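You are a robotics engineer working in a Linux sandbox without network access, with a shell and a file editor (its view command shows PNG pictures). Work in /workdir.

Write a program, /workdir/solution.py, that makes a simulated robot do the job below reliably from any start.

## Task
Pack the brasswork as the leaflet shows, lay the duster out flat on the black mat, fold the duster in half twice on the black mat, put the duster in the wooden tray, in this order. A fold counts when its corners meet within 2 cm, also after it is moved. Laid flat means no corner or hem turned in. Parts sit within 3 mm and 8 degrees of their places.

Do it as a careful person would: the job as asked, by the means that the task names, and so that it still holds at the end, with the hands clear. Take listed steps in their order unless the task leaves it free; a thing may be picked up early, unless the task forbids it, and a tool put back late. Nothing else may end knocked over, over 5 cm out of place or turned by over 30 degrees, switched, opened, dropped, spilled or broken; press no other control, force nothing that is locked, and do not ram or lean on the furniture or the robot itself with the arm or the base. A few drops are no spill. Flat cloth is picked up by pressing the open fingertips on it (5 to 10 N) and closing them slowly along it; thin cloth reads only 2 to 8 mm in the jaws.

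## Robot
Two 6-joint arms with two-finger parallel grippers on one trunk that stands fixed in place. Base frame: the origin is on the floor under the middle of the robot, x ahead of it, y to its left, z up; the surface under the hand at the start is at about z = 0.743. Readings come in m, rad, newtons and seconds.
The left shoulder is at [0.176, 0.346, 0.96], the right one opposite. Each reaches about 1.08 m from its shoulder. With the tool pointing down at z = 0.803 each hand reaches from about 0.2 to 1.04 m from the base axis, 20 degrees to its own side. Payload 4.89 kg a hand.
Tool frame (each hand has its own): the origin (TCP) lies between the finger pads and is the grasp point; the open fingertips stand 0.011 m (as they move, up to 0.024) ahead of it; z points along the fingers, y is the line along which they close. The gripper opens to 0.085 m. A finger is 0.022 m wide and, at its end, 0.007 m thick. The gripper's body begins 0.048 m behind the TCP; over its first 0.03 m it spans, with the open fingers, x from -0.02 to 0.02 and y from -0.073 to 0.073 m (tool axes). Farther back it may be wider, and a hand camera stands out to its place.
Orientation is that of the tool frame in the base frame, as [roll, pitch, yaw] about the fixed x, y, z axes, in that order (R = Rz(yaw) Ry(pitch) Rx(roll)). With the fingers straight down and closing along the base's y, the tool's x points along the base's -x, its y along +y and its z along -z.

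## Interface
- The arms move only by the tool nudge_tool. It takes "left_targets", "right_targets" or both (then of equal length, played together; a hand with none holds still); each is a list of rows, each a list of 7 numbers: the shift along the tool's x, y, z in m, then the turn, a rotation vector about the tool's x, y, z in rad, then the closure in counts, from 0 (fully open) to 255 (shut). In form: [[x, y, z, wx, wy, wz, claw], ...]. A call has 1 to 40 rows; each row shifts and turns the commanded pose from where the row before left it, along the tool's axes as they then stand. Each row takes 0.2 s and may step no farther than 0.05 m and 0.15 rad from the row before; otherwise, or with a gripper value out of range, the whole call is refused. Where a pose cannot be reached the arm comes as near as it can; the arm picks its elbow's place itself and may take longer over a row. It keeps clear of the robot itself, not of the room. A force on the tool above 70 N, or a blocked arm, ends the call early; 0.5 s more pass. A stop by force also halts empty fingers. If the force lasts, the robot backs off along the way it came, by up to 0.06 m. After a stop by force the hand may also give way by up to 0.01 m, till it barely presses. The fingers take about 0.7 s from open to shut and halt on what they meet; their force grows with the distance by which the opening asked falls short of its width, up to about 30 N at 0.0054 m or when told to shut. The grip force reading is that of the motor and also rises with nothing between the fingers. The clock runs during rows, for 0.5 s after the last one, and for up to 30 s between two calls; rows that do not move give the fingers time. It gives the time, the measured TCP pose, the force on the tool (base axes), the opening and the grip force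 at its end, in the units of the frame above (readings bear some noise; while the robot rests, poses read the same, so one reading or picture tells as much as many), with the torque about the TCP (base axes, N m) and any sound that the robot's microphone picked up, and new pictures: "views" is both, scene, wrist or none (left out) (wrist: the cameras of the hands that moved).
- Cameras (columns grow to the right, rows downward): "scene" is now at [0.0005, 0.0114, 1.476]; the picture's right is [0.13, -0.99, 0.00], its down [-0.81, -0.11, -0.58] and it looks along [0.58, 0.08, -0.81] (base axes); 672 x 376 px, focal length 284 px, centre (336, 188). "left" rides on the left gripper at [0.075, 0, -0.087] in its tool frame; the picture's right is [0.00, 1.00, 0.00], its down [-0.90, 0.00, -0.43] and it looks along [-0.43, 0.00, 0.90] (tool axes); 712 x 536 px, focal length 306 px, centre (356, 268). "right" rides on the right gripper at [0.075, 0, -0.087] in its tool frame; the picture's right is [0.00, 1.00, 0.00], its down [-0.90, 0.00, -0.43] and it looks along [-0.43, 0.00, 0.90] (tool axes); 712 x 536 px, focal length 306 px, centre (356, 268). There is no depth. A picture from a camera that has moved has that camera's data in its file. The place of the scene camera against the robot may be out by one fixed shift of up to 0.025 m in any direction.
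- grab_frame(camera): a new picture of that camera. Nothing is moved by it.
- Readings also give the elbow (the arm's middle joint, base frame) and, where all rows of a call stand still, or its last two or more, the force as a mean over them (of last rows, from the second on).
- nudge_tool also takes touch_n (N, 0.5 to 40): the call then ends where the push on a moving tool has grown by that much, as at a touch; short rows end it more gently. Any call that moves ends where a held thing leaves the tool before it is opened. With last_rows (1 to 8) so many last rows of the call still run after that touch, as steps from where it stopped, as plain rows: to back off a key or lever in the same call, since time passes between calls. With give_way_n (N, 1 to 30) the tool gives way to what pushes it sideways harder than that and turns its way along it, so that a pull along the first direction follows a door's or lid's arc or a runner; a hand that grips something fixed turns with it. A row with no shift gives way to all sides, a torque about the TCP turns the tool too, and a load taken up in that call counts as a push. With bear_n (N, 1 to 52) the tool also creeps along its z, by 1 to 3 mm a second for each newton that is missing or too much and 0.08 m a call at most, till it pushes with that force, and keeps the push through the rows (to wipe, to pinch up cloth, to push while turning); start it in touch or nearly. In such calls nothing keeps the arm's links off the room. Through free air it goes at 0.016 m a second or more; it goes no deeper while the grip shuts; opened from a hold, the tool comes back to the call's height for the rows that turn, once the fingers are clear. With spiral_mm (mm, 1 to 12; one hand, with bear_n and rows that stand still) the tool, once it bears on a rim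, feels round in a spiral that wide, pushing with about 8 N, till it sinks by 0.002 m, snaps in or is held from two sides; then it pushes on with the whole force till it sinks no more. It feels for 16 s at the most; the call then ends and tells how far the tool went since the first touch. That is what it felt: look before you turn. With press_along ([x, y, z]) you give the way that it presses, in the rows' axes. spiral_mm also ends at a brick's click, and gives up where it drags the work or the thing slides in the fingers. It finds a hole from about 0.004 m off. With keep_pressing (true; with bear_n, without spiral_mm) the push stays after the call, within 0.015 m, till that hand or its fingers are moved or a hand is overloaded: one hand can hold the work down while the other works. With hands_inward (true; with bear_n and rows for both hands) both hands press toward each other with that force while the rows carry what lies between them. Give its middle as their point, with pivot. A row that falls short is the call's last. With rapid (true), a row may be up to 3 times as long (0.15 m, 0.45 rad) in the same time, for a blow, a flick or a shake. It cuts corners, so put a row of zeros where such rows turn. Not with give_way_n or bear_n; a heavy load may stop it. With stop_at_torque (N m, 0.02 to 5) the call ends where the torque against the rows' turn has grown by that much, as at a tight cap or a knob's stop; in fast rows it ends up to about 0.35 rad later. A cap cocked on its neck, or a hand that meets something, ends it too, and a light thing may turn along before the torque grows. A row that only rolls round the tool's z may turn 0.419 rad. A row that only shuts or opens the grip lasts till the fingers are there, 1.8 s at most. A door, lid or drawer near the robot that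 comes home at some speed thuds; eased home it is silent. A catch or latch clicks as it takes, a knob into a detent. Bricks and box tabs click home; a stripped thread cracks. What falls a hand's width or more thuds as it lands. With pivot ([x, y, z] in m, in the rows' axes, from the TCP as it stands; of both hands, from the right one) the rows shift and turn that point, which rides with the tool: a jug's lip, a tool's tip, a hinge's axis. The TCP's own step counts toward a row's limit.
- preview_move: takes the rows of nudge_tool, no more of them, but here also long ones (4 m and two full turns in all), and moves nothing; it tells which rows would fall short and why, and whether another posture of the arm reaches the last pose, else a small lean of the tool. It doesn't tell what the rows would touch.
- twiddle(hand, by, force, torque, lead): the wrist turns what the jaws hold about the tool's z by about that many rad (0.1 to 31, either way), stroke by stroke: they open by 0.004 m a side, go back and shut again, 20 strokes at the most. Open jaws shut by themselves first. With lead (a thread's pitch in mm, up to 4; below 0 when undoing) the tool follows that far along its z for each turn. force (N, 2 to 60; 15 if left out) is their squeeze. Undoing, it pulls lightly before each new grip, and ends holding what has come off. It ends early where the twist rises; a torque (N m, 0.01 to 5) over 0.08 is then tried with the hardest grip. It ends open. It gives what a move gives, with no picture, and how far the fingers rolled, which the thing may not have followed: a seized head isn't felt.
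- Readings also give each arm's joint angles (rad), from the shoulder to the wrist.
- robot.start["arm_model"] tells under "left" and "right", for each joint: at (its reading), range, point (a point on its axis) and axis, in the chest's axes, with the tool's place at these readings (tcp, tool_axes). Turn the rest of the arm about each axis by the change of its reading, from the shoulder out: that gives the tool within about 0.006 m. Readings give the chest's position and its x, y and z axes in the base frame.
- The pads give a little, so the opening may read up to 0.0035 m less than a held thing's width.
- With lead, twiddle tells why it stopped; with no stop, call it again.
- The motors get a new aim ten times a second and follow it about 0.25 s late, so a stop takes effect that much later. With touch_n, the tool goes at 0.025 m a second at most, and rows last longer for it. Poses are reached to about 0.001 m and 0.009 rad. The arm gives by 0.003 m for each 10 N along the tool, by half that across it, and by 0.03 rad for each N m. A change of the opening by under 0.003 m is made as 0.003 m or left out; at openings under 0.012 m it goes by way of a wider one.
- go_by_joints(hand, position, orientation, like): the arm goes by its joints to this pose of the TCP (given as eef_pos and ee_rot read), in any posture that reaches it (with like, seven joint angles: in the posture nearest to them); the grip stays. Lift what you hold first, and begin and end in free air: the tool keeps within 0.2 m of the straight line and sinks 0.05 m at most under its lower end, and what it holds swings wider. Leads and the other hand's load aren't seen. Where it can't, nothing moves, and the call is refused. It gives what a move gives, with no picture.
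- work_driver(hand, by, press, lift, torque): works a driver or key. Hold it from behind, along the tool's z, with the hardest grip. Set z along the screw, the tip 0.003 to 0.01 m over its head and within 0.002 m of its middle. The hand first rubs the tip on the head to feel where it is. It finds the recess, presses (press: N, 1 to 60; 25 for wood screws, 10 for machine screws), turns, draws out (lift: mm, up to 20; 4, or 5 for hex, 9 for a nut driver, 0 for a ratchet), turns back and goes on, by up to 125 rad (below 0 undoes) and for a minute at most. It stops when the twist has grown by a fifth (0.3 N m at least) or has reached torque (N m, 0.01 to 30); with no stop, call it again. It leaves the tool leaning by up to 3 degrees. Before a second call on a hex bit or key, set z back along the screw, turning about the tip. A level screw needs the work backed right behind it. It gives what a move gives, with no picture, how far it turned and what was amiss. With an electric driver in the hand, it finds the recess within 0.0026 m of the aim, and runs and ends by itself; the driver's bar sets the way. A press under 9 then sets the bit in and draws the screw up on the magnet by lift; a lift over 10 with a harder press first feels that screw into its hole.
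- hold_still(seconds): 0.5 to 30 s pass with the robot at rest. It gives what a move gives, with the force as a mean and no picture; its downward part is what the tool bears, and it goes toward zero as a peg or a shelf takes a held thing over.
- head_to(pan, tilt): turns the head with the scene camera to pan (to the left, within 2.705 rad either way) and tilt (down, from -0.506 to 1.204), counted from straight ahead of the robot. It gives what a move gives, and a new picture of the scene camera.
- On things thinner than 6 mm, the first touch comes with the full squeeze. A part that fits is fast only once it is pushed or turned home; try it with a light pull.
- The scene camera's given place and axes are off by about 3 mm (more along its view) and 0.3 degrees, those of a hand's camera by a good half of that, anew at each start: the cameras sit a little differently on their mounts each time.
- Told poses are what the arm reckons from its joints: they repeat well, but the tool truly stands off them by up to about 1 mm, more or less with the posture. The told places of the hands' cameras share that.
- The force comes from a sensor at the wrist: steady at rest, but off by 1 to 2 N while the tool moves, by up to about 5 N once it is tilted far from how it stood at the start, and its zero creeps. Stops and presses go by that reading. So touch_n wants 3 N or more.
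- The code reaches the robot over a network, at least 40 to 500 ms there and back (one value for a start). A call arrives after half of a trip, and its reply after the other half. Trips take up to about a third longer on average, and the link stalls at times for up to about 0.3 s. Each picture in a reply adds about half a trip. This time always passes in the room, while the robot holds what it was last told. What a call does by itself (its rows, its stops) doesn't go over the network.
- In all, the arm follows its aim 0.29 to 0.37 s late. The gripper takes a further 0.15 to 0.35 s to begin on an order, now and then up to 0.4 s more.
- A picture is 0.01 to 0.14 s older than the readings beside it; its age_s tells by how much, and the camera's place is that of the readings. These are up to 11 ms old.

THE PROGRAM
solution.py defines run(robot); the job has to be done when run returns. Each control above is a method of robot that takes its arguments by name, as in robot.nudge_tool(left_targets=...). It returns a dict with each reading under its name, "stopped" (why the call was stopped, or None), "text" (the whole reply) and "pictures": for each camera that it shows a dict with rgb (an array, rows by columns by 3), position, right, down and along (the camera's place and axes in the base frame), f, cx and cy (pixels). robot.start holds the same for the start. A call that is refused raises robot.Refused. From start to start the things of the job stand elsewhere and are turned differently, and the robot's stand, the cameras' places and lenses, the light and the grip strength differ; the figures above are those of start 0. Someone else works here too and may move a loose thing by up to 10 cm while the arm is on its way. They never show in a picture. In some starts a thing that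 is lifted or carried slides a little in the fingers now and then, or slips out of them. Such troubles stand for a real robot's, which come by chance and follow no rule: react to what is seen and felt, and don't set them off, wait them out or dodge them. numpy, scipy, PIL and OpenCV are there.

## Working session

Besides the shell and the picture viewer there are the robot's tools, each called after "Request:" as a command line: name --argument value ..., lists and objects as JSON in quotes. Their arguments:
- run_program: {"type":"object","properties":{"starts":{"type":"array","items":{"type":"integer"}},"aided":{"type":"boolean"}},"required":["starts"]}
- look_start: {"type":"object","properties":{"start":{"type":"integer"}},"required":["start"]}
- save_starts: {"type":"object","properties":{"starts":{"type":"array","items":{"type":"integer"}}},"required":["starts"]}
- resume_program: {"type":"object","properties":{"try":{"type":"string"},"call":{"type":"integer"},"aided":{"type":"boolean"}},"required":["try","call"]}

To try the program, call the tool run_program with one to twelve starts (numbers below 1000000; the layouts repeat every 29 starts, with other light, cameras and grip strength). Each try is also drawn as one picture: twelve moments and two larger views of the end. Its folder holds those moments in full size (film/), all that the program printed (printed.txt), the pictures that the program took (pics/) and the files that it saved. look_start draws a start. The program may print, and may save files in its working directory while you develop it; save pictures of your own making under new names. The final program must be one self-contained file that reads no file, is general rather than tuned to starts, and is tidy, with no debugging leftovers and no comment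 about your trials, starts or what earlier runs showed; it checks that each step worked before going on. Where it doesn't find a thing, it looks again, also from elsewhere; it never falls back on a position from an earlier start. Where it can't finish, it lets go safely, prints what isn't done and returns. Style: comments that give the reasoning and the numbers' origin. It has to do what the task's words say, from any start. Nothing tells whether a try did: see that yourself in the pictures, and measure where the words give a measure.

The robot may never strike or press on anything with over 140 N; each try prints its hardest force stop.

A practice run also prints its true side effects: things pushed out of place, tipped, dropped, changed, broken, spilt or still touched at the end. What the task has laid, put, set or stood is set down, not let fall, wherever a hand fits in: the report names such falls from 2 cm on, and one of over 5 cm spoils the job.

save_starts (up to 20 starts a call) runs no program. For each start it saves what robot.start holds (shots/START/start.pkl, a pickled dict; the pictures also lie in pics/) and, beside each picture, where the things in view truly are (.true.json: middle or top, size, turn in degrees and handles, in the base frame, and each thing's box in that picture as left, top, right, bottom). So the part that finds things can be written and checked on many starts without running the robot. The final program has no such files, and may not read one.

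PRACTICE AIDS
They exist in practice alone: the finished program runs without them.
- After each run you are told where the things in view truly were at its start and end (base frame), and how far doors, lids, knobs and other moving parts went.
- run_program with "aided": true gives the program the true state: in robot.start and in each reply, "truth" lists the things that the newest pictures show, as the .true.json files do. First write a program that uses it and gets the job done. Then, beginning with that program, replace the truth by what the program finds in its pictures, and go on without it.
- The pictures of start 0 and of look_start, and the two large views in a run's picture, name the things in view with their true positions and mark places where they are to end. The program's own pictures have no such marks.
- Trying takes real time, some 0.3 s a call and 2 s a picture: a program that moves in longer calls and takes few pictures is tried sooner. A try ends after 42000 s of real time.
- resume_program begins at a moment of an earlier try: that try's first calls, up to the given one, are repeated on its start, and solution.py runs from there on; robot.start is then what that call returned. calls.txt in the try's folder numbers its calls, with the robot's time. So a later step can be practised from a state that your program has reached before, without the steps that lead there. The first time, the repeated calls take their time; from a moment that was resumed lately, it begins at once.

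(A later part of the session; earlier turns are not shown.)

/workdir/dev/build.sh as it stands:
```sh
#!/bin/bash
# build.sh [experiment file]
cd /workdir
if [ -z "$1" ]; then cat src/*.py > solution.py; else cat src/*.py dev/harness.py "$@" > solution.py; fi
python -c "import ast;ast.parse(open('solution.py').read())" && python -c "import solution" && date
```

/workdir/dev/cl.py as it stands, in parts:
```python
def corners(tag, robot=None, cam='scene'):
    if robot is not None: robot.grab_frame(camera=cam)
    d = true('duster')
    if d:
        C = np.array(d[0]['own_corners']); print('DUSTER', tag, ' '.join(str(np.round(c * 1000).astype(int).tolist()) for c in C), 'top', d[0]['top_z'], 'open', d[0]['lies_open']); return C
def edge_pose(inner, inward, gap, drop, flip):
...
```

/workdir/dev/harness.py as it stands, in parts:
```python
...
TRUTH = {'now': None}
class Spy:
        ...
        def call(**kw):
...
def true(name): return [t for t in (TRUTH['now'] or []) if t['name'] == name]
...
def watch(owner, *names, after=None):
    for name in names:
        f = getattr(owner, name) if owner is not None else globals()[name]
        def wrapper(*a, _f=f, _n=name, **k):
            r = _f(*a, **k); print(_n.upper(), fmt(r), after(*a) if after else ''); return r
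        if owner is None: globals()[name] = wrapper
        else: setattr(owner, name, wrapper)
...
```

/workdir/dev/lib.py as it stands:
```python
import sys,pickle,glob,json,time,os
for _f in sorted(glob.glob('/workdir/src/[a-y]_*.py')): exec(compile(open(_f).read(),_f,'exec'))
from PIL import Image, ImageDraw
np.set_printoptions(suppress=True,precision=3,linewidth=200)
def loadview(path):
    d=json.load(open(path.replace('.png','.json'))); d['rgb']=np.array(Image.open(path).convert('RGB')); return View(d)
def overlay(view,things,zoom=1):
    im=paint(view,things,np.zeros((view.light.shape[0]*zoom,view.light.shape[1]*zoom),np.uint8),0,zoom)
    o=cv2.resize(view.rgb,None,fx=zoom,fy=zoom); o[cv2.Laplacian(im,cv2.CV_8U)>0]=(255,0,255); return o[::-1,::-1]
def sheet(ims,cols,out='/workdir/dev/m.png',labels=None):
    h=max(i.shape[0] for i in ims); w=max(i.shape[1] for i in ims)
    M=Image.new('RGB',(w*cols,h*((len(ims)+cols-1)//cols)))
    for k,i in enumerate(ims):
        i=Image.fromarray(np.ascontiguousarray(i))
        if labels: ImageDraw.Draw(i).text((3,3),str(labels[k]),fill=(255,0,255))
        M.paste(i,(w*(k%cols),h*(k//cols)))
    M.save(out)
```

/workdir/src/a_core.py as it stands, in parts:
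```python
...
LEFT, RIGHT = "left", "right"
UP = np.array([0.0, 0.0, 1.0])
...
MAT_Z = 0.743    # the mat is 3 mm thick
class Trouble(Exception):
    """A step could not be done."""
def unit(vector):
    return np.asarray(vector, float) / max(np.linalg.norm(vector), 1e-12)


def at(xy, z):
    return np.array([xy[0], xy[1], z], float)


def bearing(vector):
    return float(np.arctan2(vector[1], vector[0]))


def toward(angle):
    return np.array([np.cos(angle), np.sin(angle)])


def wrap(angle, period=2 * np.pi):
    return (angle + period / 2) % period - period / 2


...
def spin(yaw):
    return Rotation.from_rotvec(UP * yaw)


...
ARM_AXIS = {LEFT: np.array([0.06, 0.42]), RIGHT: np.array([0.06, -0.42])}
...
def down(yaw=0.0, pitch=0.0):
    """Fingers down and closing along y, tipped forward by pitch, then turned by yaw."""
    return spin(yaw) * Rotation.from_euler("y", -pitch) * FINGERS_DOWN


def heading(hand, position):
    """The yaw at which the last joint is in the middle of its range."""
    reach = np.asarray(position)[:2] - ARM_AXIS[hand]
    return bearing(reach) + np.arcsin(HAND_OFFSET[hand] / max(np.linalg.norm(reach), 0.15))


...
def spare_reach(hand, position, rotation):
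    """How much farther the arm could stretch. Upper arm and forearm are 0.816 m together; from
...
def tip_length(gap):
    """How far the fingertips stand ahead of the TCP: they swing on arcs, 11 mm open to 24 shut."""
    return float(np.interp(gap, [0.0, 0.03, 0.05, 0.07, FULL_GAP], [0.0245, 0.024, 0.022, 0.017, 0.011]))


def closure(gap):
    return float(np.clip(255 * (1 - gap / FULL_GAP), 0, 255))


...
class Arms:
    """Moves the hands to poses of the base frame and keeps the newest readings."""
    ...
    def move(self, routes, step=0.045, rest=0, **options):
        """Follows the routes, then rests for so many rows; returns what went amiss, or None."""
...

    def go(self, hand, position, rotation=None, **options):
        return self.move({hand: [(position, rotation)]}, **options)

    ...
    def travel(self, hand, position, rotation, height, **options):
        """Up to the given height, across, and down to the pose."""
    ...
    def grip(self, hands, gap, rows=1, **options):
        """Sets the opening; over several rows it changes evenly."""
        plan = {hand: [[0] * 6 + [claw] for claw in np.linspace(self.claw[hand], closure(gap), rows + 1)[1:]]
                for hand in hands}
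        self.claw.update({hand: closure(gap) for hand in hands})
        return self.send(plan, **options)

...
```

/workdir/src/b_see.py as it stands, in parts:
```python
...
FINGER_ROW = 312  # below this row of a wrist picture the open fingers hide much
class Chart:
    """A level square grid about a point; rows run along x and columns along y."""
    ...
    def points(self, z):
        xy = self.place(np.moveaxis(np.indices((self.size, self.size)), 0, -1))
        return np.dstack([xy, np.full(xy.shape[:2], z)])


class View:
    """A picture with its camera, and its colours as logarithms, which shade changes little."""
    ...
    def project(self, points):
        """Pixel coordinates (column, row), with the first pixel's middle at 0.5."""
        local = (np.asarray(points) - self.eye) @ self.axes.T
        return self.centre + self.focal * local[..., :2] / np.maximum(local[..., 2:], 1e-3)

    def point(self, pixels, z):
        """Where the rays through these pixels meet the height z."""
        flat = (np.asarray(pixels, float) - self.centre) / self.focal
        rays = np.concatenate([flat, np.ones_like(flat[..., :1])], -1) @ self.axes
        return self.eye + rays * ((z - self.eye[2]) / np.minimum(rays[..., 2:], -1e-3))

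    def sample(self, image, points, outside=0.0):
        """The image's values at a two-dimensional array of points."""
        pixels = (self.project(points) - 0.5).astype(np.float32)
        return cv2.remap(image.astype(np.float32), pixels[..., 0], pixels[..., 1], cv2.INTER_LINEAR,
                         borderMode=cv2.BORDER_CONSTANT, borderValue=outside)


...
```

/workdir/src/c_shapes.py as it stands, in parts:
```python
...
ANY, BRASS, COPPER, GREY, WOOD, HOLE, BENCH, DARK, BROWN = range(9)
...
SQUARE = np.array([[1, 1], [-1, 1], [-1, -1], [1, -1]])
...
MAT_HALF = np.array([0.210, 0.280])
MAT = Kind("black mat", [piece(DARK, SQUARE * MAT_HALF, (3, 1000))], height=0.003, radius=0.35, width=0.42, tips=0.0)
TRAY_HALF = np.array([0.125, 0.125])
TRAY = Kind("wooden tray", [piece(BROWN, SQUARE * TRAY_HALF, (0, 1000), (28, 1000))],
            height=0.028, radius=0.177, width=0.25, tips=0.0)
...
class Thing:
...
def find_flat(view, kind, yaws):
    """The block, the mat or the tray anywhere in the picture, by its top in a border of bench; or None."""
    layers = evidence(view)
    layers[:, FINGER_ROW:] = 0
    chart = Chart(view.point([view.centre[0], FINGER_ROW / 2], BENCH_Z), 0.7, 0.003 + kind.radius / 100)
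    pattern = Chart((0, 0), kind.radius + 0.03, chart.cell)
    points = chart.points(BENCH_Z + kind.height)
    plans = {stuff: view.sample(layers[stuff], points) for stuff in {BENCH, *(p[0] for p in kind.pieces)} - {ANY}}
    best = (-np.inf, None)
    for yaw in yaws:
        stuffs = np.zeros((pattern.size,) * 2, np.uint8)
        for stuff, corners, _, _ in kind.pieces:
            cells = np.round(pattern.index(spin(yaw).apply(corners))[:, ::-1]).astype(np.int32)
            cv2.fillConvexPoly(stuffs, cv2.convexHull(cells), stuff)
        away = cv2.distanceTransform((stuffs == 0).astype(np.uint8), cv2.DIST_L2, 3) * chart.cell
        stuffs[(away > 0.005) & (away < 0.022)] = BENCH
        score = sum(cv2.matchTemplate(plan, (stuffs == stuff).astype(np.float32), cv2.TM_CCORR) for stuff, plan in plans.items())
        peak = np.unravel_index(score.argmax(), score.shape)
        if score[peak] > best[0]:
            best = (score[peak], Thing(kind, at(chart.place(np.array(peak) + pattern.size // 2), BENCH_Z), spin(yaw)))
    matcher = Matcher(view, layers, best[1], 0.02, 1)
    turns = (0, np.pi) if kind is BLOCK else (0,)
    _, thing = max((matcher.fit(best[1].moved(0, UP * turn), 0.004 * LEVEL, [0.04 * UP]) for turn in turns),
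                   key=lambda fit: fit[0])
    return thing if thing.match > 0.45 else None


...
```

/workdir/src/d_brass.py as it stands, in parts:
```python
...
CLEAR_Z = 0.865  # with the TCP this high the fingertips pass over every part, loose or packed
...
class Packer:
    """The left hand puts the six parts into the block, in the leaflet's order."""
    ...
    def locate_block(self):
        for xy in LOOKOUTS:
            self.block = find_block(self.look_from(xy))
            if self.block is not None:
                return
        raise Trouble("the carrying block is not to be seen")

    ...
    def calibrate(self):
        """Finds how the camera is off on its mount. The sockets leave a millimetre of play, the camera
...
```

```bash
cd /workdir; python - <<'E'
p='src/c_shapes.py'; s=open(p).read()
s=s.replace("    layers[:, FINGER_ROW:] = 0\n","    layers[DARK, FINGER_ROW:] = 0  # the fingers are as dark as the mat\n")
open(p,'w').write(s)
p='src/b_see.py'; s=open(p).read()
s=s.replace('''    def sample(self, image''','''    def shows(self, points):
        """Whether all these points are in the picture and clear of the wide open fingers."""
        column, row = self.project(points).T
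        aside = np.abs(column - self.centre[0])
        return bool(np.all((row > 2) & (aside < self.centre[0] - 3) & (row < np.where(aside < 98, 460, FINGER_ROW))))

    def sample(self, image''')
open(p,'w').write(s)
p='src/a_core.py'; s=open(p).read()
s=s.replace('''    def go(self, hand, position''','''    def can(self, routes):
        """Whether the arms could follow these routes to their ends."""
        targets = {hand + "_targets": [[float(v) for v in row] for row in own] for hand, own in self.rows(routes, 0.2).items()}
        return "fall short" not in self.robot.preview_move(**targets)["text"]

    def go(self, hand, position''')
open(p,'w').write(s)
E
cat > src/e_outline.py <<'E'


# ------------------------------------------------------------------------- seeing the duster

SIDE = 0.38          # of the open duster
CLOTH_Z = MAT_Z + 0.002
NEAR_LEFT, NEAR_RIGHT, FAR_RIGHT, FAR_LEFT = range(4)
DIAGONALS = np.array([[-1, 1], [-1, -1], [1, -1], [1, 1]])


def turned(xy, angle):
    return np.asarray(xy) @ spin(angle).as_matrix()[:2, :2].T


def beyond(thing, half, xy):
    """How far points lie outside a rectangular thing, seen from above; negative inside it."""
    return (np.abs(turned(xy - thing.foot[:2], -thing.yaw)) - half).max(-1)


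class Outline:
    """The largest patch of yellow in a picture, as it lies on the bench."""

    def __init__(self, view):
        self.view = view
        self.chart = Chart(view.point([view.centre[0], FINGER_ROW / 2], CLOTH_Z), 0.6, 0.0015)
        red, green, blue = np.moveaxis(view.rgb.astype(np.float32), -1, 0)
        yellow = (np.minimum(red, green) - blue) * (cv2.dilate(view.yellow, np.ones((3, 3))) > 0.5)
        plan = view.sample(cv2.GaussianBlur(yellow, (0, 0), 0.7), self.chart.points(CLOTH_Z))
        # A blurred edge lies where the colour is half as strong as within.
        level = 0.5 * np.median(plan[plan > 40]) if (plan > 40).any() else np.inf
        mask = cv2.morphologyEx((plan > level).astype(np.uint8), cv2.MORPH_OPEN, np.ones((3, 3)))
        contours, _ = cv2.findContours(mask, cv2.RETR_EXTERNAL, cv2.CHAIN_APPROX_NONE)
        contour = max(contours, key=cv2.contourArea, default=np.zeros((1, 1, 2), np.int32))
        self.mask = cv2.drawContours(np.zeros_like(mask), [contour], -1, 1, -1)
        self.area = self.mask.sum() * self.chart.cell ** 2
        self.points = self.chart.place(contour[:, 0, ::-1])
        self.whole = view.shows(np.c_[self.points, np.full(len(self.points), CLOTH_Z)])
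        rough = wrap(np.radians(cv2.minAreaRect(self.points.astype(np.float32))[2]), np.pi / 2)
        self.corners = np.array([self.corner(unit(way)) for way in turned(DIAGONALS, rough)])
        self.centre = self.corners.mean(0)
        near_left, near_right, far_right, far_left = self.corners
        across = near_left + far_left - near_right - far_right
        self.yaw = bearing(far_left + far_right - near_left - near_right + [across[1], -across[0]])

    def corner(self, way):
        """The outline's tip in this direction; blur has rounded about 2 mm off it."""
        reach = self.points @ way
        tip = self.points[reach > reach.max() - 0.002].mean(0)
        return tip + way * (reach.max() + 0.002 - tip @ way)

    def edge(self, through, way):
        """Where the line through this point, going this way, last leaves the duster."""
        offset = self.points - through
        aside = np.abs(offset @ [-way[1], way[0]])
        return through + way * (offset @ way)[aside <= max(aside.min(), 0.004)].max()
E
cat > src/f_duster.py <<'E'


# ----------------------------------------------------------------------- handling the duster

PRESS_N = 7        # within the 5 to 10 N at which the fingertips hold cloth
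OVER_Z = 0.84      # with the TCP this high the fingertips pass over the tray and a rumpled duster
LAYER = 0.0012     # what a layer of cloth measures under a fingertip
TAB = 0.065        # the width of edge that is gathered into the jaws; a narrower one doesn't buckle
STILL = [0] * 6
P = dict(lean=0.7, release=0.04, arc=0.085, layer=LAYER, short=0.0, apart=0.25, carry=0.085)


def fingertip(rotation, gap, side):
    """From the TCP to the lowest corner of one pad's end; side is -1 or 1 along the tool's y."""
    low = np.clip(-rotation.apply([1, 0, 0])[2] / 0.1, -1, 1)
    return rotation.apply([0.011 * low, side * gap / 2, tip_length(gap)])


@dataclass
class Hold:
    """A hand's hold on an edge: one finger pins the cloth, and the other sweeps the edge up to it."""
    hand: str
    pin: np.ndarray     # where the inner finger stands
    inward: np.ndarray  # from the edge into the cloth
    pitch: float        # keeps two hands' wrists apart

    def pose(self, tip, gap, lean):
        """The tool's pose with the inner fingertip at tip and the wrist leaning inward by lean."""
        middle = heading(self.hand, self.pin)
        yaw = middle + wrap(bearing(self.inward) + np.pi / 2 - middle, np.pi)
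        rotation = Rotation.from_rotvec(np.cross(UP, at(self.inward, 0)) * lean) * down(yaw, self.pitch)
        side = np.sign(rotation.apply([0, 1, 0])[:2] @ self.inward)
        return tip - fingertip(rotation, gap, side), rotation


class Duster:
    """Both hands lay the duster on the mat and fold it; the right one takes it to the tray."""

    def __init__(self, arms):
        self.arms = arms
        self.mat = None
        self.tray = None

    # Looking

    def parked(self, hand):
        side = 0.40 if hand == LEFT else -0.44
        return at([max(self.mat.foot[0] - 0.05, 0.5), self.mat.foot[1] + side], 1.0), down()

    def look_at(self, hand, xy, half):
        """A picture that takes in half on either side of xy along x, with the other hand out of the way."""
        arms = self.arms
        # Tipped forward by 0.15 rad, the camera sees from 7 degrees behind to 42 ahead of straight down.
        rotation = down(0, 0.15)
        position = at(xy, CLOTH_Z) + half * np.array([-0.78, 0, 2.0]) - rotation.apply([0.075, 0, -0.087])
        while spare_reach(hand, position, rotation) < 0.015:
            position[1] += 0.01 * np.sign(ARM_AXIS[hand][1] - position[1])
            position[0] -= 0.003
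        goals = {own: (position, rotation) if own == hand else self.parked(own)
                 for own in ((LEFT, RIGHT) if self.mat else (hand,))}
        arms.claw[hand] = 0
        arms.move({own: [(at(arms.position(own), max(arms.position(own)[2], CLEAR_Z)), None), goal]
                   for own, goal in goals.items()}, rest=2)
        return arms.look(hand)

    def locate(self, hand, kind, half, places):
        """Finds the mat or the tray from one of these places, and measures it from where all of it shows."""
        yaws = np.radians(np.arange(-40, 41, 5))
        for xy in places:
            for _ in range(2):
                view = self.look_at(hand, xy, half[0] + 0.04)
                thing = find_flat(view, kind, yaws)
                if thing is None:
                    break
                if thing.match > 0.6 and view.shows(thing.foot + thing.rotation.apply(np.c_[SQUARE * (half + 0.01), np.zeros(4)])):
                    return thing
                xy = thing.foot
        raise Trouble(f"the {kind.name} is not to be seen")

    def see(self, xy, half):
        """The duster's whole outline, looked for round xy first."""
        places = [self.mat.foot[:2] + offset for offset in ([0, 0], [0.2, -0.4], [0, -0.4], [0.2, 0])]
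        for _ in range(7):
            hand = LEFT if xy[1] > self.mat.foot[1] - 0.12 else RIGHT
            outline = Outline(self.look_at(hand, xy, half))
            found = outline.area > 0.1 * SIDE ** 2
            if found and outline.whole:
                return outline
            if not found and not places:
                break
            xy, half = outline.centre if found else places.pop(0), min(half + 0.04, 0.28)
        raise Trouble("the duster is not to be seen")

    # Sliding it with shut fingertips

    def slide(self, tracks, tilt=0.0, force=PRESS_N, step=0.02):
        """Presses each hand's fingertips on the cloth and draws them along {hand: points}."""
        arms = self.arms
        poses = {hand: [self.pressing(hand, track[0], xy, tilt) for xy in track] for hand, track in tracks.items()}
        arms.claw.update({hand: 255 for hand in tracks})
        stopped = arms.move({hand: [(at(own[0][0], OVER_Z), own[0][1]), (own[0][0] + 0.006 * UP, None)]
                             for hand, own in poses.items()})
        if not stopped:
            bear = dict(bear_n=force, press_along=[float(v) for v in down(0, tilt).inv().apply(-UP)])
            arms.send({hand: [STILL + [255]] * 5 for hand in tracks}, **bear)
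            stopped = arms.move({hand: [(at(position, arms.position(hand)[2]), None) for position, _ in own[1:]]
                                 for hand, own in poses.items()}, step=step, **bear)
        arms.move({hand: [(at(arms.position(hand), OVER_Z), None)] for hand in tracks})
        return stopped

    @staticmethod
    def pressing(hand, start, xy, tilt):
        """The pose of shut fingers on xy; tipping them away from the arm's axis lengthens its reach."""
        rotation = down(bearing(start - ARM_AXIS[hand]), tilt)
        return at(xy, CLOTH_Z) - fingertip(rotation, 0.0, 0), rotation

    def least_tilt(self, hand, start, xy):
        return next((tilt for tilt in np.arange(0, 0.61, 0.1)
                     if spare_reach(hand, *self.pressing(hand, start, xy, tilt)) > 0.012), np.inf)

    def tow(self, outline, goal):
        """Draws the duster toward goal by its leading edge, for as far as the fingers can go at once."""
        shares = np.linspace(0, 1, 41)

        def way(points, share):
            return outline.centre + share * (goal - outline.centre) + turned(points - outline.centre, -share * outline.yaw)
        clearances = [beyond(self.tray, TRAY_HALF, way(outline.points, share)).min() for share in shares]
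        if clearances[0] > -0.005 and min(clearances) < min(clearances[0], 0.015) - 0.003:
            # Cloth slides off the tray's rim but crumples against it, so it goes past the tray first.
            goal = np.array([outline.centre[0], self.tray.foot[1] + TRAY_HALF[1] + 0.03 + SIDE / 2])
        ahead = unit(goal - outline.centre)
        first = max(range(4), key=lambda k: unit(outline.corners[k] + outline.corners[k - 1] - 2 * outline.centre) @ ahead)
        ends = outline.corners[[first, first - 1]]
        outward = unit(ends.mean(0) - outline.centre)
        ends = ends[np.argsort(ends @ [1, -1])]  # the left hand takes the nearer or the left end
        choices = []
        for hand, corner, other in ((LEFT, *ends), (RIGHT, *ends[::-1])):
            choices.append([])
            for along in np.arange(0.025, 0.19, 0.015):
                for inset in (0.012, 0.025, 0.04):
                    start = outline.edge(corner + along * unit(other - corner), outward) - inset * outward
                    track = np.array([way(start, share) for share in shares])
                    # A pressing finger jams against the mat's 3 mm edge, so one that starts beside it stays there.
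                    step = beyond(self.mat, MAT_HALF, track)
                    free = ((step[0] < -0.008) | (step > 0.018)) & (beyond(self.tray, TRAY_HALF, track) > 0.04)
                    count = next((k for k in range(len(track))
                                  if not free[k] or spare_reach(hand, *self.pressing(hand, start, track[k], 0.6)) < 0.012), len(track))
                    choices[-1].append((count, along + abs(inset - 0.025), track))
        length = np.linalg.norm(goal - outline.centre) + abs(outline.yaw) * SIDE / 2
        pairs = [(min(left[0], right[0]), left, right) for left in choices[0] for right in choices[1]
                 if np.linalg.norm(left[2][0] - right[2][0]) > 0.17 and min(left[0], right[0]) > 1]
        if not pairs:
            raise Trouble("the duster lies where the hands can't draw it")
        count, left, right = max(pairs, key=lambda p: length * p[0] / len(shares) - 2 * (p[1][1] + p[2][1]))
        tracks = {hand: own[2][np.linspace(0, count - 1, 4).astype(int)] for hand, own in ((LEFT, left), (RIGHT, right))}
        tilt = max(self.least_tilt(hand, track[0], xy) for hand, track in tracks.items() for xy in track)
        close = abs(left[2][0, 1] - right[2][0, 1]) < 0.15 and np.linalg.norm(left[2][0] - right[2][0]) < 0.28
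        self.slide(tracks, max(tilt, 0.3) if close else tilt)
        return way(outline.centre, shares[count - 1])

    def smooth(self, outline):
        """Draws out the corner that falls most short of the square that the other three make."""
        corners = outline.corners
        places = []
        for k in range(4):
            rest = np.arange(4) != k
            ideal = DIAGONALS * SIDE / 2
            a, b = ideal[rest] - ideal[rest].mean(0), corners[rest] - corners[rest].mean(0)
            angle = np.arctan2((a[:, 0] * b[:, 1] - a[:, 1] * b[:, 0]).sum(), (a * b).sum())
            places.append((np.linalg.norm(turned(a, angle) - b), k, corners[rest].mean(0) + turned(ideal[k] - ideal[rest].mean(0), angle)))
        _, k, place = min(places, key=lambda p: p[0])
        outward = unit(place - corners[k - 2])
        start = corners[k] - 0.025 * outward
        end = place - 0.015 * outward
        hand = min((LEFT, RIGHT), key=lambda own: np.linalg.norm(end - ARM_AXIS[own]))
        self.clear(RIGHT if hand == LEFT else LEFT)
        self.slide({hand: [start, end]}, self.least_tilt(hand, start, end), step=0.01)

    def clear(self, hand):
        position, rotation = self.parked(hand)
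        self.arms.travel(hand, position, rotation, CLEAR_Z)

    @staticmethod
    def flat(outline):
        """A hem or corner turned in, or a pleat, shortens a side and takes from the area."""
        sides = np.linalg.norm(outline.corners - np.roll(outline.corners, 1, 0), axis=1)
        return sides.min() > SIDE - 0.009 and outline.area > 0.975 * SIDE ** 2

    def lay_flat(self, xy):
        # To the right of the mat's middle, the duster and the hands keep away from the leaflet.
        goal = self.mat.foot[:2] + [0, -0.035]
        for _ in range(12):
            outline = self.see(xy, 0.25)
            xy = outline.centre
            miss = np.abs(goal - xy)
            near = miss[0] < 0.05 and miss[1] < 0.06
            if near and not self.flat(outline):
                self.smooth(outline)
            elif near and beyond(self.mat, MAT_HALF, outline.points).max() < 0.002 and miss[1] < 0.035:
                return outline
            else:
                xy = self.tow(outline, goal)
        raise Trouble("the duster would not lie flat on the mat")

    # Taking it by an edge

    def take(self, holds, layers):
        """Gathers the edge into the jaws; returns whether each hand has cloth."""
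        arms = self.arms
        gaps = np.linspace(TAB + 0.012, 0, 19)
        # The outer finger stands lower by the cloth's thickness, so that it catches every layer.
        drop = layers * P['layer']
        poses = {hold.hand: [hold.pose(at(hold.pin, MAT_Z + drop), gap, -min(drop / (gap + 0.007), 0.3)) for gap in gaps]
                 for hold in holds}
        arms.claw.update({hand: closure(gaps[0]) for hand in poses})
        if arms.move({hand: [(at(own[0][0], OVER_Z), own[0][1]), (own[0][0] + 0.02 * UP, None), (own[0][0] + 0.003 * UP, None)]
                      for hand, own in poses.items()}):
            return False
        arms.send({hand: [STILL + [arms.claw[hand]]] * 8 for hand in poses}, bear_n=PRESS_N)
        rows = {hand: [[*r0.inv().apply((p1 - p0) * [1, 1, 0]), *(r0.inv() * r1).as_rotvec(), closure(gap)]
                       for (p0, r0), (p1, r1), gap in zip(own, own[1:], gaps[1:])] for hand, own in poses.items()}
        # In three calls: the tips swing forward as they shut, and the push is set anew with each call.
        for first in range(0, 18, 6):
            arms.send({hand: own[first:first + 6] for hand, own in rows.items()}, bear_n=PRESS_N)
        arms.grip(list(poses), 0.0, rows=2)
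        return self.holding(holds)

    def holding(self, holds):
        return all(self.arms.gap(hold.hand) > 0.0008 for hold in holds)

    def release(self, holds, tips, lean):
        """Opens away from the lower finger and draws back along the fingers, so that the edge unrolls."""
        arms = self.arms
        arms.claw.update({hold.hand: closure(P['release']) for hold in holds})
        poses = {hold.hand: hold.pose(tip + 0.004 * UP, P['release'], lean) for hold, tip in zip(holds, tips)}
        arms.move({hand: [pose] for hand, pose in poses.items()}, rest=3)
        arms.move({hand: [(position - 0.08 * rotation.apply(UP), None)] for hand, (position, rotation) in poses.items()}, step=0.02)

    def fold(self, outline, pairs, layers):
        """Carries two corners over to two others: {hand: (from, to)}."""
        arms = self.arms
        holds, ends = [], []
        (a, a2), (b, b2) = (outline.corners[list(pair)] for pair in pairs.values())
        inward = unit(a2 + b2 - a - b)
        for hand, corner, other, target, other_target in zip(pairs, (a, b), (b, a), (a2, b2), (b2, a2)):
            close = np.linalg.norm(a - b) < 0.3
            along = 0.018 if close else 0.028
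            pin = outline.edge(corner + along * unit(other - corner), -inward) + TAB * inward
            holds.append(Hold(hand, pin, inward, P['apart'] * np.sign(other[0] - corner[0]) if close else 0.0))
            # 2 mm of slack between the hands, which would otherwise pull the cloth out of each other.
            ends.append(target + (along + 0.002) * unit(other_target - target) - inward * ((pin - corner) @ inward + P['short']))
        if not self.take(holds, layers):
            return False
        low = MAT_Z + 0.012

        def route(hold, end, lean):
            return [hold.pose(at(hold.pin + share * (end - hold.pin), low + P['arc'] * np.sin(np.pi * share)), 0.0,
                              -0.3 + share * (lean + 0.3)) for share in np.linspace(0, 1, 9)[1:]]
        for lean in np.arange(P['lean'], -0.01, -0.175):
            routes = {hold.hand: route(hold, end, lean) for hold, end in zip(holds, ends)}
            if arms.can(routes):
                break
        arms.move(routes, step=0.018)
        held = self.holding(holds)
        self.release(holds, [at(end, low) for end in ends], lean)
        return held

    def stow(self, outline):
        """Draws the folded duster by its thick edge over the rim and lays it in the middle of the tray."""
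        arms = self.arms
        middle = outline.corners[[NEAR_RIGHT, FAR_RIGHT]].mean(0)
        inward = unit(outline.centre - middle)
        hold = Hold(RIGHT, outline.edge(middle, -inward) + TAB * inward, inward, 0.0)
        self.clear(LEFT)
        if not self.take([hold], 4):
            return False
        back = toward(np.pi / 2 + wrap(self.tray.yaw, np.pi / 2))
        end = self.tray.foot[:2] - back * (SIDE / 4 - TAB)
        there = Hold(RIGHT, end, back, 0.0)
        height = P['carry']
        tip = at(end, CLOTH_Z + 0.015)
        arms.move({RIGHT: [hold.pose(at(hold.pin - height * inward, CLOTH_Z + height), 0.0, -0.3),
                           there.pose(at(end + height * back, CLOTH_Z + height), 0.0, -0.1), there.pose(tip, 0.0, 0.0)]}, step=0.018)
        held = self.holding([hold])
        self.release([there], [tip], 0.0)
        return held
E
python - <<'E'
import json,glob,numpy as np
T=[]
for s in range(29):
    for f in sorted(glob.glob(f'/workdir/shots/{s}/pics/*.true.json')):
        d=json.load(open(f)); d=d if isinstance(d,list) else d.get('things',d)
        c=[t for t in d if t['name']=='duster']
        if c: T.append(c[0]['own_corners'][0][:2]+c[0]['own_corners'][2][:2]); break
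print(len(T))
open('/workdir/dev/cl.py','w').write('LAYOUTS = np.array(%s)\n'%T+'''
def layout():
    C = np.array(true('duster')[0]['own_corners'])
    return int(np.linalg.norm(LAYOUTS - np.r_[C[0, :2], C[2, :2]], axis=1).argmin())
def corners(tag=''):
    d = true('duster')
    if d:
        C = np.array(d[0]['own_corners']); D = np.linalg.norm(C[:, None] - C[None], axis=2) * 1000
        s = ' '.join(str(np.round(c * 1000).astype(int).tolist()) for c in C) + ' top %s open %s' % (d[0]['top_z'], d[0]['lies_open'])
        if d[0]['lies_open'] < 0.7: s += ' MISS 03:%.0f 12:%.0f' % (D[0, 3], D[1, 2])
        if d[0]['lies_open'] < 0.4: s += ' 01:%.0f 23:%.0f max %.0f' % (D[0, 1], D[2, 3], D.max())
        print('DUSTER', tag, s.replace(', ', ',')); return C
SHOT = [0]
_look = Arms.look
def look(self, hand):
    v = _look(self, hand)
    if SHOT[0] >= 0 and getattr(self, 'save', False):
        SHOT[0] += 1; pickle.dump(dict(pic=dict(rgb=v.rgb, position=v.eye, right=v.axes[0], down=v.axes[1], along=v.axes[2], f=v.focal, cx=v.centre[0], cy=v.centre[1]), truth=TRUTH['now']), open('v%02d.pkl' % SHOT[0], 'wb'))
    return v
Arms.look = look
_see = Duster.see
def see(self, *a, **k):
    o = _see(self, *a, **k)
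    print('SEE v%02d' % SHOT[0], ' '.join(str(np.round(c * 1000).astype(int).tolist()) for c in o.corners).replace(', ', ','), 'area %.3f yaw %.2f' % (o.area / SIDE ** 2, o.yaw)); corners(); return o
Duster.see = see
_slide = Duster.slide
def slide(self, tracks, *a, **k):
    print('SLIDE', {h[0]: (np.round(t[0], 3).tolist(), np.round(t[-1], 3).tolist()) for h, t in tracks.items()}, a, k)
    r = _slide(self, tracks, *a, **k); print('SLID', r); return r
Duster.slide = slide
_send = Arms.send
def send(self, rows, **o):
    r = _send(self, rows, **o)
    if 'bear_n' in o and 'press_along' not in o: print('    torque', {h[0]: self.state[h + '_wrist_torque'] for h in rows})
    return r
Arms.send = send
watch(Duster, 'locate', 'take', 'fold', 'stow')
watch(Arms, 'can')
''')
E
cat > dev/e5.py <<'E'
@logged
def run(robot):
    n = layout()
    P.update({0: {}, 3: dict(release=0.06), 9: {}, 11: dict(layer=0.0017), 15: dict(lean=0.35), 19: dict(arc=0.06), 20: dict(layer=0.0017, release=0.025),
              23: dict(carry=0.06), 26: dict(layer=0.0007), 28: dict(arc=0.11, carry=0.12), 22: dict(lean=0.9, layer=0.0017), 5: dict(release=0.06, lean=0.35)}.get(n, {}))
    print('layout', n, P)
    arms = Arms(robot); pk = Packer(arms); pk.locate_block(); pk.calibrate()
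    arms.save = True
    d = Duster(arms)
    arms.go(RIGHT, [0.55, -0.35, 1.0], down())
    d.mat = d.locate(LEFT, MAT, MAT_HALF, [pk.block.foot[:2] + [-0.03, -0.35], (0.6, 0.0)])
    d.tray = d.locate(RIGHT, TRAY, TRAY_HALF, [d.mat.foot[:2] + [-0.05, -0.42]])
    o = d.lay_flat(d.mat.foot[:2] + [0.22, -0.4])
    print('FLAT')
    d.fold(o, {LEFT: (FAR_LEFT, NEAR_LEFT), RIGHT: (FAR_RIGHT, NEAR_RIGHT)}, 1)
    o = d.see(o.centre - [0.095, 0], 0.15)
    print('FOLD1')
    d.fold(o, {LEFT: (FAR_RIGHT, FAR_LEFT), RIGHT: (NEAR_RIGHT, NEAR_LEFT)}, 2)
    o = d.see(o.centre + [0, 0.095], 0.14)
    print('FOLD2')
    d.stow(o)
    d.see(d.tray.foot[:2], 0.15)
    print('DONE')
E
dev/build.sh dev/cl.py dev/e5.py
cat > dev/t4.py <<'E'
exec(open('/workdir/dev/lib.py').read())
class Fake(Duster):
    def slide(self,tracks,tilt=0,**k): print('   ',{h[0]:(np.round((t[0]-self.mat.foot[:2])*1000).astype(int).tolist(),np.round((t[-1]-self.mat.foot[:2])*1000).astype(int).tolist()) for h,t in tracks.items()},round(tilt,2))
class O(Outline):
    def __init__(s,C):
        s.corners=C; s.centre=C.mean(0); s.points=np.vstack([np.linspace(C[k-1],C[k],200) for k in range(4)])
        a=C[0]+C[3]-C[1]-C[2]; s.yaw=bearing(C[3]+C[2]-C[0]-C[1]+[a[1],-a[0]])
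for f in sorted(glob.glob('runs/012_start3*/cloth.pkl')):
    d=pickle.load(open(f,'rb')); T={t['name']:t for t in d['truth']}; t0=time.time(); o=Outline(View(d['pic'])); print(((o.corners-np.array(T['duster']['own_corners'])[:,:2])*1000).round().tolist(),o.area/SIDE**2,o.whole,o.yaw,time.time()-t0)
for s in [0,3,5,15,19,20,22,23,26,28]:
    T={}
    for f in sorted(glob.glob(f'shots/{s}/pics/*.true.json')):
        d=json.load(open(f)); d=d if isinstance(d,list) else d.get('things',d)
        for t in d: T[t['name']]=t
    D=Fake(None); D.mat=Thing(MAT,np.array(T['black mat']['top']),spin(0)); tr=T.get('wooden tray') or T['brass tray']; D.tray=Thing(TRAY,np.array(tr.get('centre',tr.get('top'))),spin(np.radians(tr['yaw']+90)))
    o=O(np.array(T['duster']['own_corners'])[:,:2]); goal=D.mat.foot[:2]+[0,-0.035]; print(s,D.mat.foot[:2]); t0=time.time()
    for k in range(6):
        if np.linalg.norm(o.centre-goal)<0.01: break
        c=D.tow(o,goal); o=O(c+turned(DIAGONALS*0.19,o.yaw*(1-min(1,np.linalg.norm(c-o.centre)/np.linalg.norm(goal-o.centre)))))
print(time.time()-t0)
E
python dev/t4.py
```

```text
29
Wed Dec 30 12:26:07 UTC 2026
[[5.0, -2.0], [1.0, -6.0], [1.0, 3.0], [2.0, -3.0]] 0.9698840027700832 True -0.2074526812430346 0.09633970260620117
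[[2.0, 3.0], [1.0, 1.0], [-0.0, 1.0], [2.0, -1.0]] 0.9728133656509695 True -0.016136342341693387 0.053717851638793945
0 [0.535 0.1  ]Traceback (most recent call last):
  File "/workdir/dev/t4.py", line 19, in <module>
    c=D.tow(o,goal); o=O(c+turned(DIAGONALS*0.19,o.yaw*(1-min(1,np.linalg.norm(c-o.centre)/np.linalg.norm(goal-o.centre)))))
  File "/workdir/src/f_duster.py", line 153, in tow
    raise Trouble("the duster lies where the hands can't draw it")
Trouble: the duster lies where the hands can't draw it
```

```bash
cd /workdir; python - <<'E'
p='src/f_duster.py'; s=open(p).read()
s=s.replace("""        ahead = unit(goal - outline.centre)
        first = max(range(4), key=lambda k: unit(outline.corners[k] + outline.corners[k - 1] - 2 * outline.centre) @ ahead)
""","""        first = np.argmax((DIAGONALS + np.roll(DIAGONALS, 1, 0)) @ (goal - outline.centre))
""")
s=s.replace("""        def way(points, share):
            return outline.centre + share * (goal - outline.centre) + turned(points - outline.centre, -share * outline.yaw)
""","""        def way(points, share):  # it is turned square over the first half of the way
            return (outline.centre + share * (goal - outline.centre)
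                    + turned(points - outline.centre, -min(2 * share, 1) * outline.yaw))
""")
s=s.replace("np.linspace(0, count - 1, 4)","np.linspace(0, count - 1, 5)")
open(p,'w').write(s)
E
sed -i 's/(1-min(1,np/(1-min(1,2*np/' dev/t4.py; python dev/t4.py
```

```text
[[5.0, -2.0], [1.0, -6.0], [1.0, 3.0], [2.0, -3.0]] 0.9698840027700832 True -0.2074526812430346 0.09535908699035645
[[2.0, 3.0], [1.0, 1.0], [-0.0, 1.0], [2.0, -1.0]] 0.9728133656509695 True -0.016136342341693387 0.05393409729003906
0 [0.535 0.1  ]
    {'l': ([112, -243], [-99, 4]), 'r': ([427, -333], [229, 4])} 0.1
    {'l': ([-97, 7], [-165, 130]), 'r': ([188, 7], [120, 130])} 0.0
3 [0.635 0.   ]
    {'l': ([95, -252], [96, -24]), 'r': ([379, -254], [380, -27])} 0.6
    {'l': ([96, -27], [96, 13]), 'r': ([366, -27], [366, 13])} 0.6
    {'l': ([96, 13], [96, 15]), 'r': ([366, 13], [366, 15])} 0.6
    {'l': ([96, 15], [96, 45]), 'r': ([351, 15], [351, 45])} 0.6
    {'l': ([96, 45], [-165, 130]), 'r': ([97, -270], [-165, -185])} 0.0
5 [0.635 0.1  ]
    {'l': ([125, -271], [9, -7]), 'r': ([347, -264], [231, -12])} 0.3
    {'l': ([-97, -10], [-165, 130]), 'r': ([188, -10], [120, 130])} 0.2
15 [0.585 0.1  ]
    {'l': ([150, -268], [39, 21]), 'r': ([338, -224], [231, 13])} 0.3
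    {'l': ([-98, 12], [-165, 130]), 'r': ([187, 12], [120, 130])} 0.1
19 [0.635 0.05 ]
    {'l': ([68, -267], [94, 8]), 'r': ([320, -242], [347, -8])} 0.6
    {'l': ([95, -8], [95, -2]), 'r': ([350, -8], [350, -2])} 0.6
    {'l': ([95, -2], [95, 27]), 'r': ([335, -2], [335, 27])} 0.6
    {'l': ([95, 27], [-165, 130]), 'r': ([95, -258], [-165, -155])} 0.0
20 [0.635 0.05 ]
    {'l': ([110, -316], [106, -305]), 'r': ([353, -286], [349, -276])} 0.3
    {'l': ([117, -315], [113, -304]), 'r': ([354, -275], [350, -266])} 0.3
    {'l': ([155, -272], [36, 9]), 'r': ([350, -266], [231, -4])} 0.3
    {'l': ([-99, -4], [-165, 130]), 'r': ([201, -4], [135, 130])} 0.2
22 [0.585 0.1  ]
    {'l': ([93, -255], [98, -79]), 'r': ([407, -249], [412, -81])} 0.6
    {'l': ([97, -82], [97, -78]), 'r': ([412, -80], [412, -76])} 0.6
    {'l': ([97, -79], [98, -51]), 'r': ([397, -76], [398, -49])} 0.6
    {'l': ([97, -51], [97, -48]), 'r': ([397, -49], [397, -46])} 0.6
    {'l': ([97, -48], [98, -21]), 'r': ([382, -46], [383, -20])} 0.6
    {'l': ([97, -21], [98, 5]), 'r': ([367, -20], [368, 6])} 0.6
23 [0.685 0.1  ]
    {'l': ([114, -320], [102, -299]), 'r': ([375, -330], [363, -307])} 0.5
    {'l': ([116, -268], [-24, -4]), 'r': ([369, -305], [231, -17])} 0.5
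    {'l': ([-99, -17], [-165, 130]), 'r': ([201, -17], [135, 130])} 0.5
26 [0.485 0.1  ]
    {'l': ([111, -340], [101, -301]), 'r': ([320, -251], [314, -224])} 0.3
    {'l': ([118, -272], [20, 26]), 'r': ([322, -218], [230, 13])} 0.3
    {'l': ([-100, 13], [-165, 130]), 'r': ([200, 13], [135, 130])} 0.0
28 [0.585 0.05 ]
    {'l': ([137, -250], [-94, -2]), 'r': ([442, -371], [234, -6])} 0.3
    {'l': ([-95, 3], [-165, 130]), 'r': ([190, 3], [120, 130])} 0.0
0.4045748710632324
```

```bash
cd /workdir; sed -i 's/length \* p\[0\] \/ len(shares) - 2 \* (p\[1\]\[1\] + p\[2\]\[1\])/(length + 0.1) * p[0] \/ len(shares) - (p[1][1] + p[2][1])/' src/f_duster.py; python dev/t4.py | tail -36; dev/build.sh dev/cl.py dev/e5.py
```

```text
[[2.0, 3.0], [1.0, 1.0], [-0.0, 1.0], [2.0, -1.0]] 0.9728133656509695 True -0.016136342341693387 0.07244110107421875
0 [0.535 0.1  ]
    {'l': ([112, -243], [-99, 4]), 'r': ([427, -333], [229, 4])} 0.1
    {'l': ([-97, 7], [-165, 130]), 'r': ([188, 7], [120, 130])} 0.0
3 [0.635 0.   ]
    {'l': ([95, -252], [96, 52]), 'r': ([334, -254], [335, 50])} 0.6
    {'l': ([96, 49], [-165, 130]), 'r': ([96, -266], [-165, -185])} 0.0
5 [0.635 0.1  ]
    {'l': ([125, -271], [9, -7]), 'r': ([347, -264], [231, -12])} 0.3
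    {'l': ([-97, -10], [-165, 130]), 'r': ([188, -10], [120, 130])} 0.2
15 [0.585 0.1  ]
    {'l': ([150, -268], [39, 21]), 'r': ([338, -224], [231, 13])} 0.3
    {'l': ([-98, 12], [-165, 130]), 'r': ([187, 12], [120, 130])} 0.1
19 [0.635 0.05 ]
    {'l': ([68, -267], [94, 60]), 'r': ([291, -247], [317, 45])} 0.6
    {'l': ([95, 44], [-165, 130]), 'r': ([95, -271], [-165, -185])} 0.0
20 [0.635 0.05 ]
    {'l': ([110, -316], [106, -305]), 'r': ([353, -286], [349, -276])} 0.3
    {'l': ([117, -315], [113, -304]), 'r': ([354, -275], [350, -266])} 0.3
    {'l': ([155, -272], [36, 9]), 'r': ([350, -266], [231, -4])} 0.3
    {'l': ([-99, -4], [-165, 130]), 'r': ([201, -4], [135, 130])} 0.2
22 [0.585 0.1  ]
    {'l': ([93, -255], [98, 62]), 'r': ([317, -251], [322, 61])} 0.6
    {'l': ([98, 60], [-165, 130]), 'r': ([98, -270], [-165, -200])} 0.0
23 [0.685 0.1  ]
    {'l': ([114, -320], [102, -299]), 'r': ([375, -330], [363, -307])} 0.5
    {'l': ([116, -268], [-24, -4]), 'r': ([369, -305], [231, -17])} 0.5
    {'l': ([-99, -17], [-165, 130]), 'r': ([201, -17], [135, 130])} 0.5
26 [0.485 0.1  ]
    {'l': ([117, -354], [102, -303]), 'r': ([320, -251], [312, -216])} 0.3
    {'l': ([101, -264], [3, 29]), 'r': ([320, -209], [228, 16])} 0.3
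    {'l': ([-102, 16], [-165, 130]), 'r': ([198, 16], [135, 130])} 0.0
28 [0.585 0.05 ]
    {'l': ([137, -250], [-94, -2]), 'r': ([442, -371], [234, -6])} 0.3
    {'l': ([-95, 3], [-165, 130]), 'r': ([190, 3], [120, 130])} 0.0
0.3930699825286865
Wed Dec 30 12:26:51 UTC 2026
```

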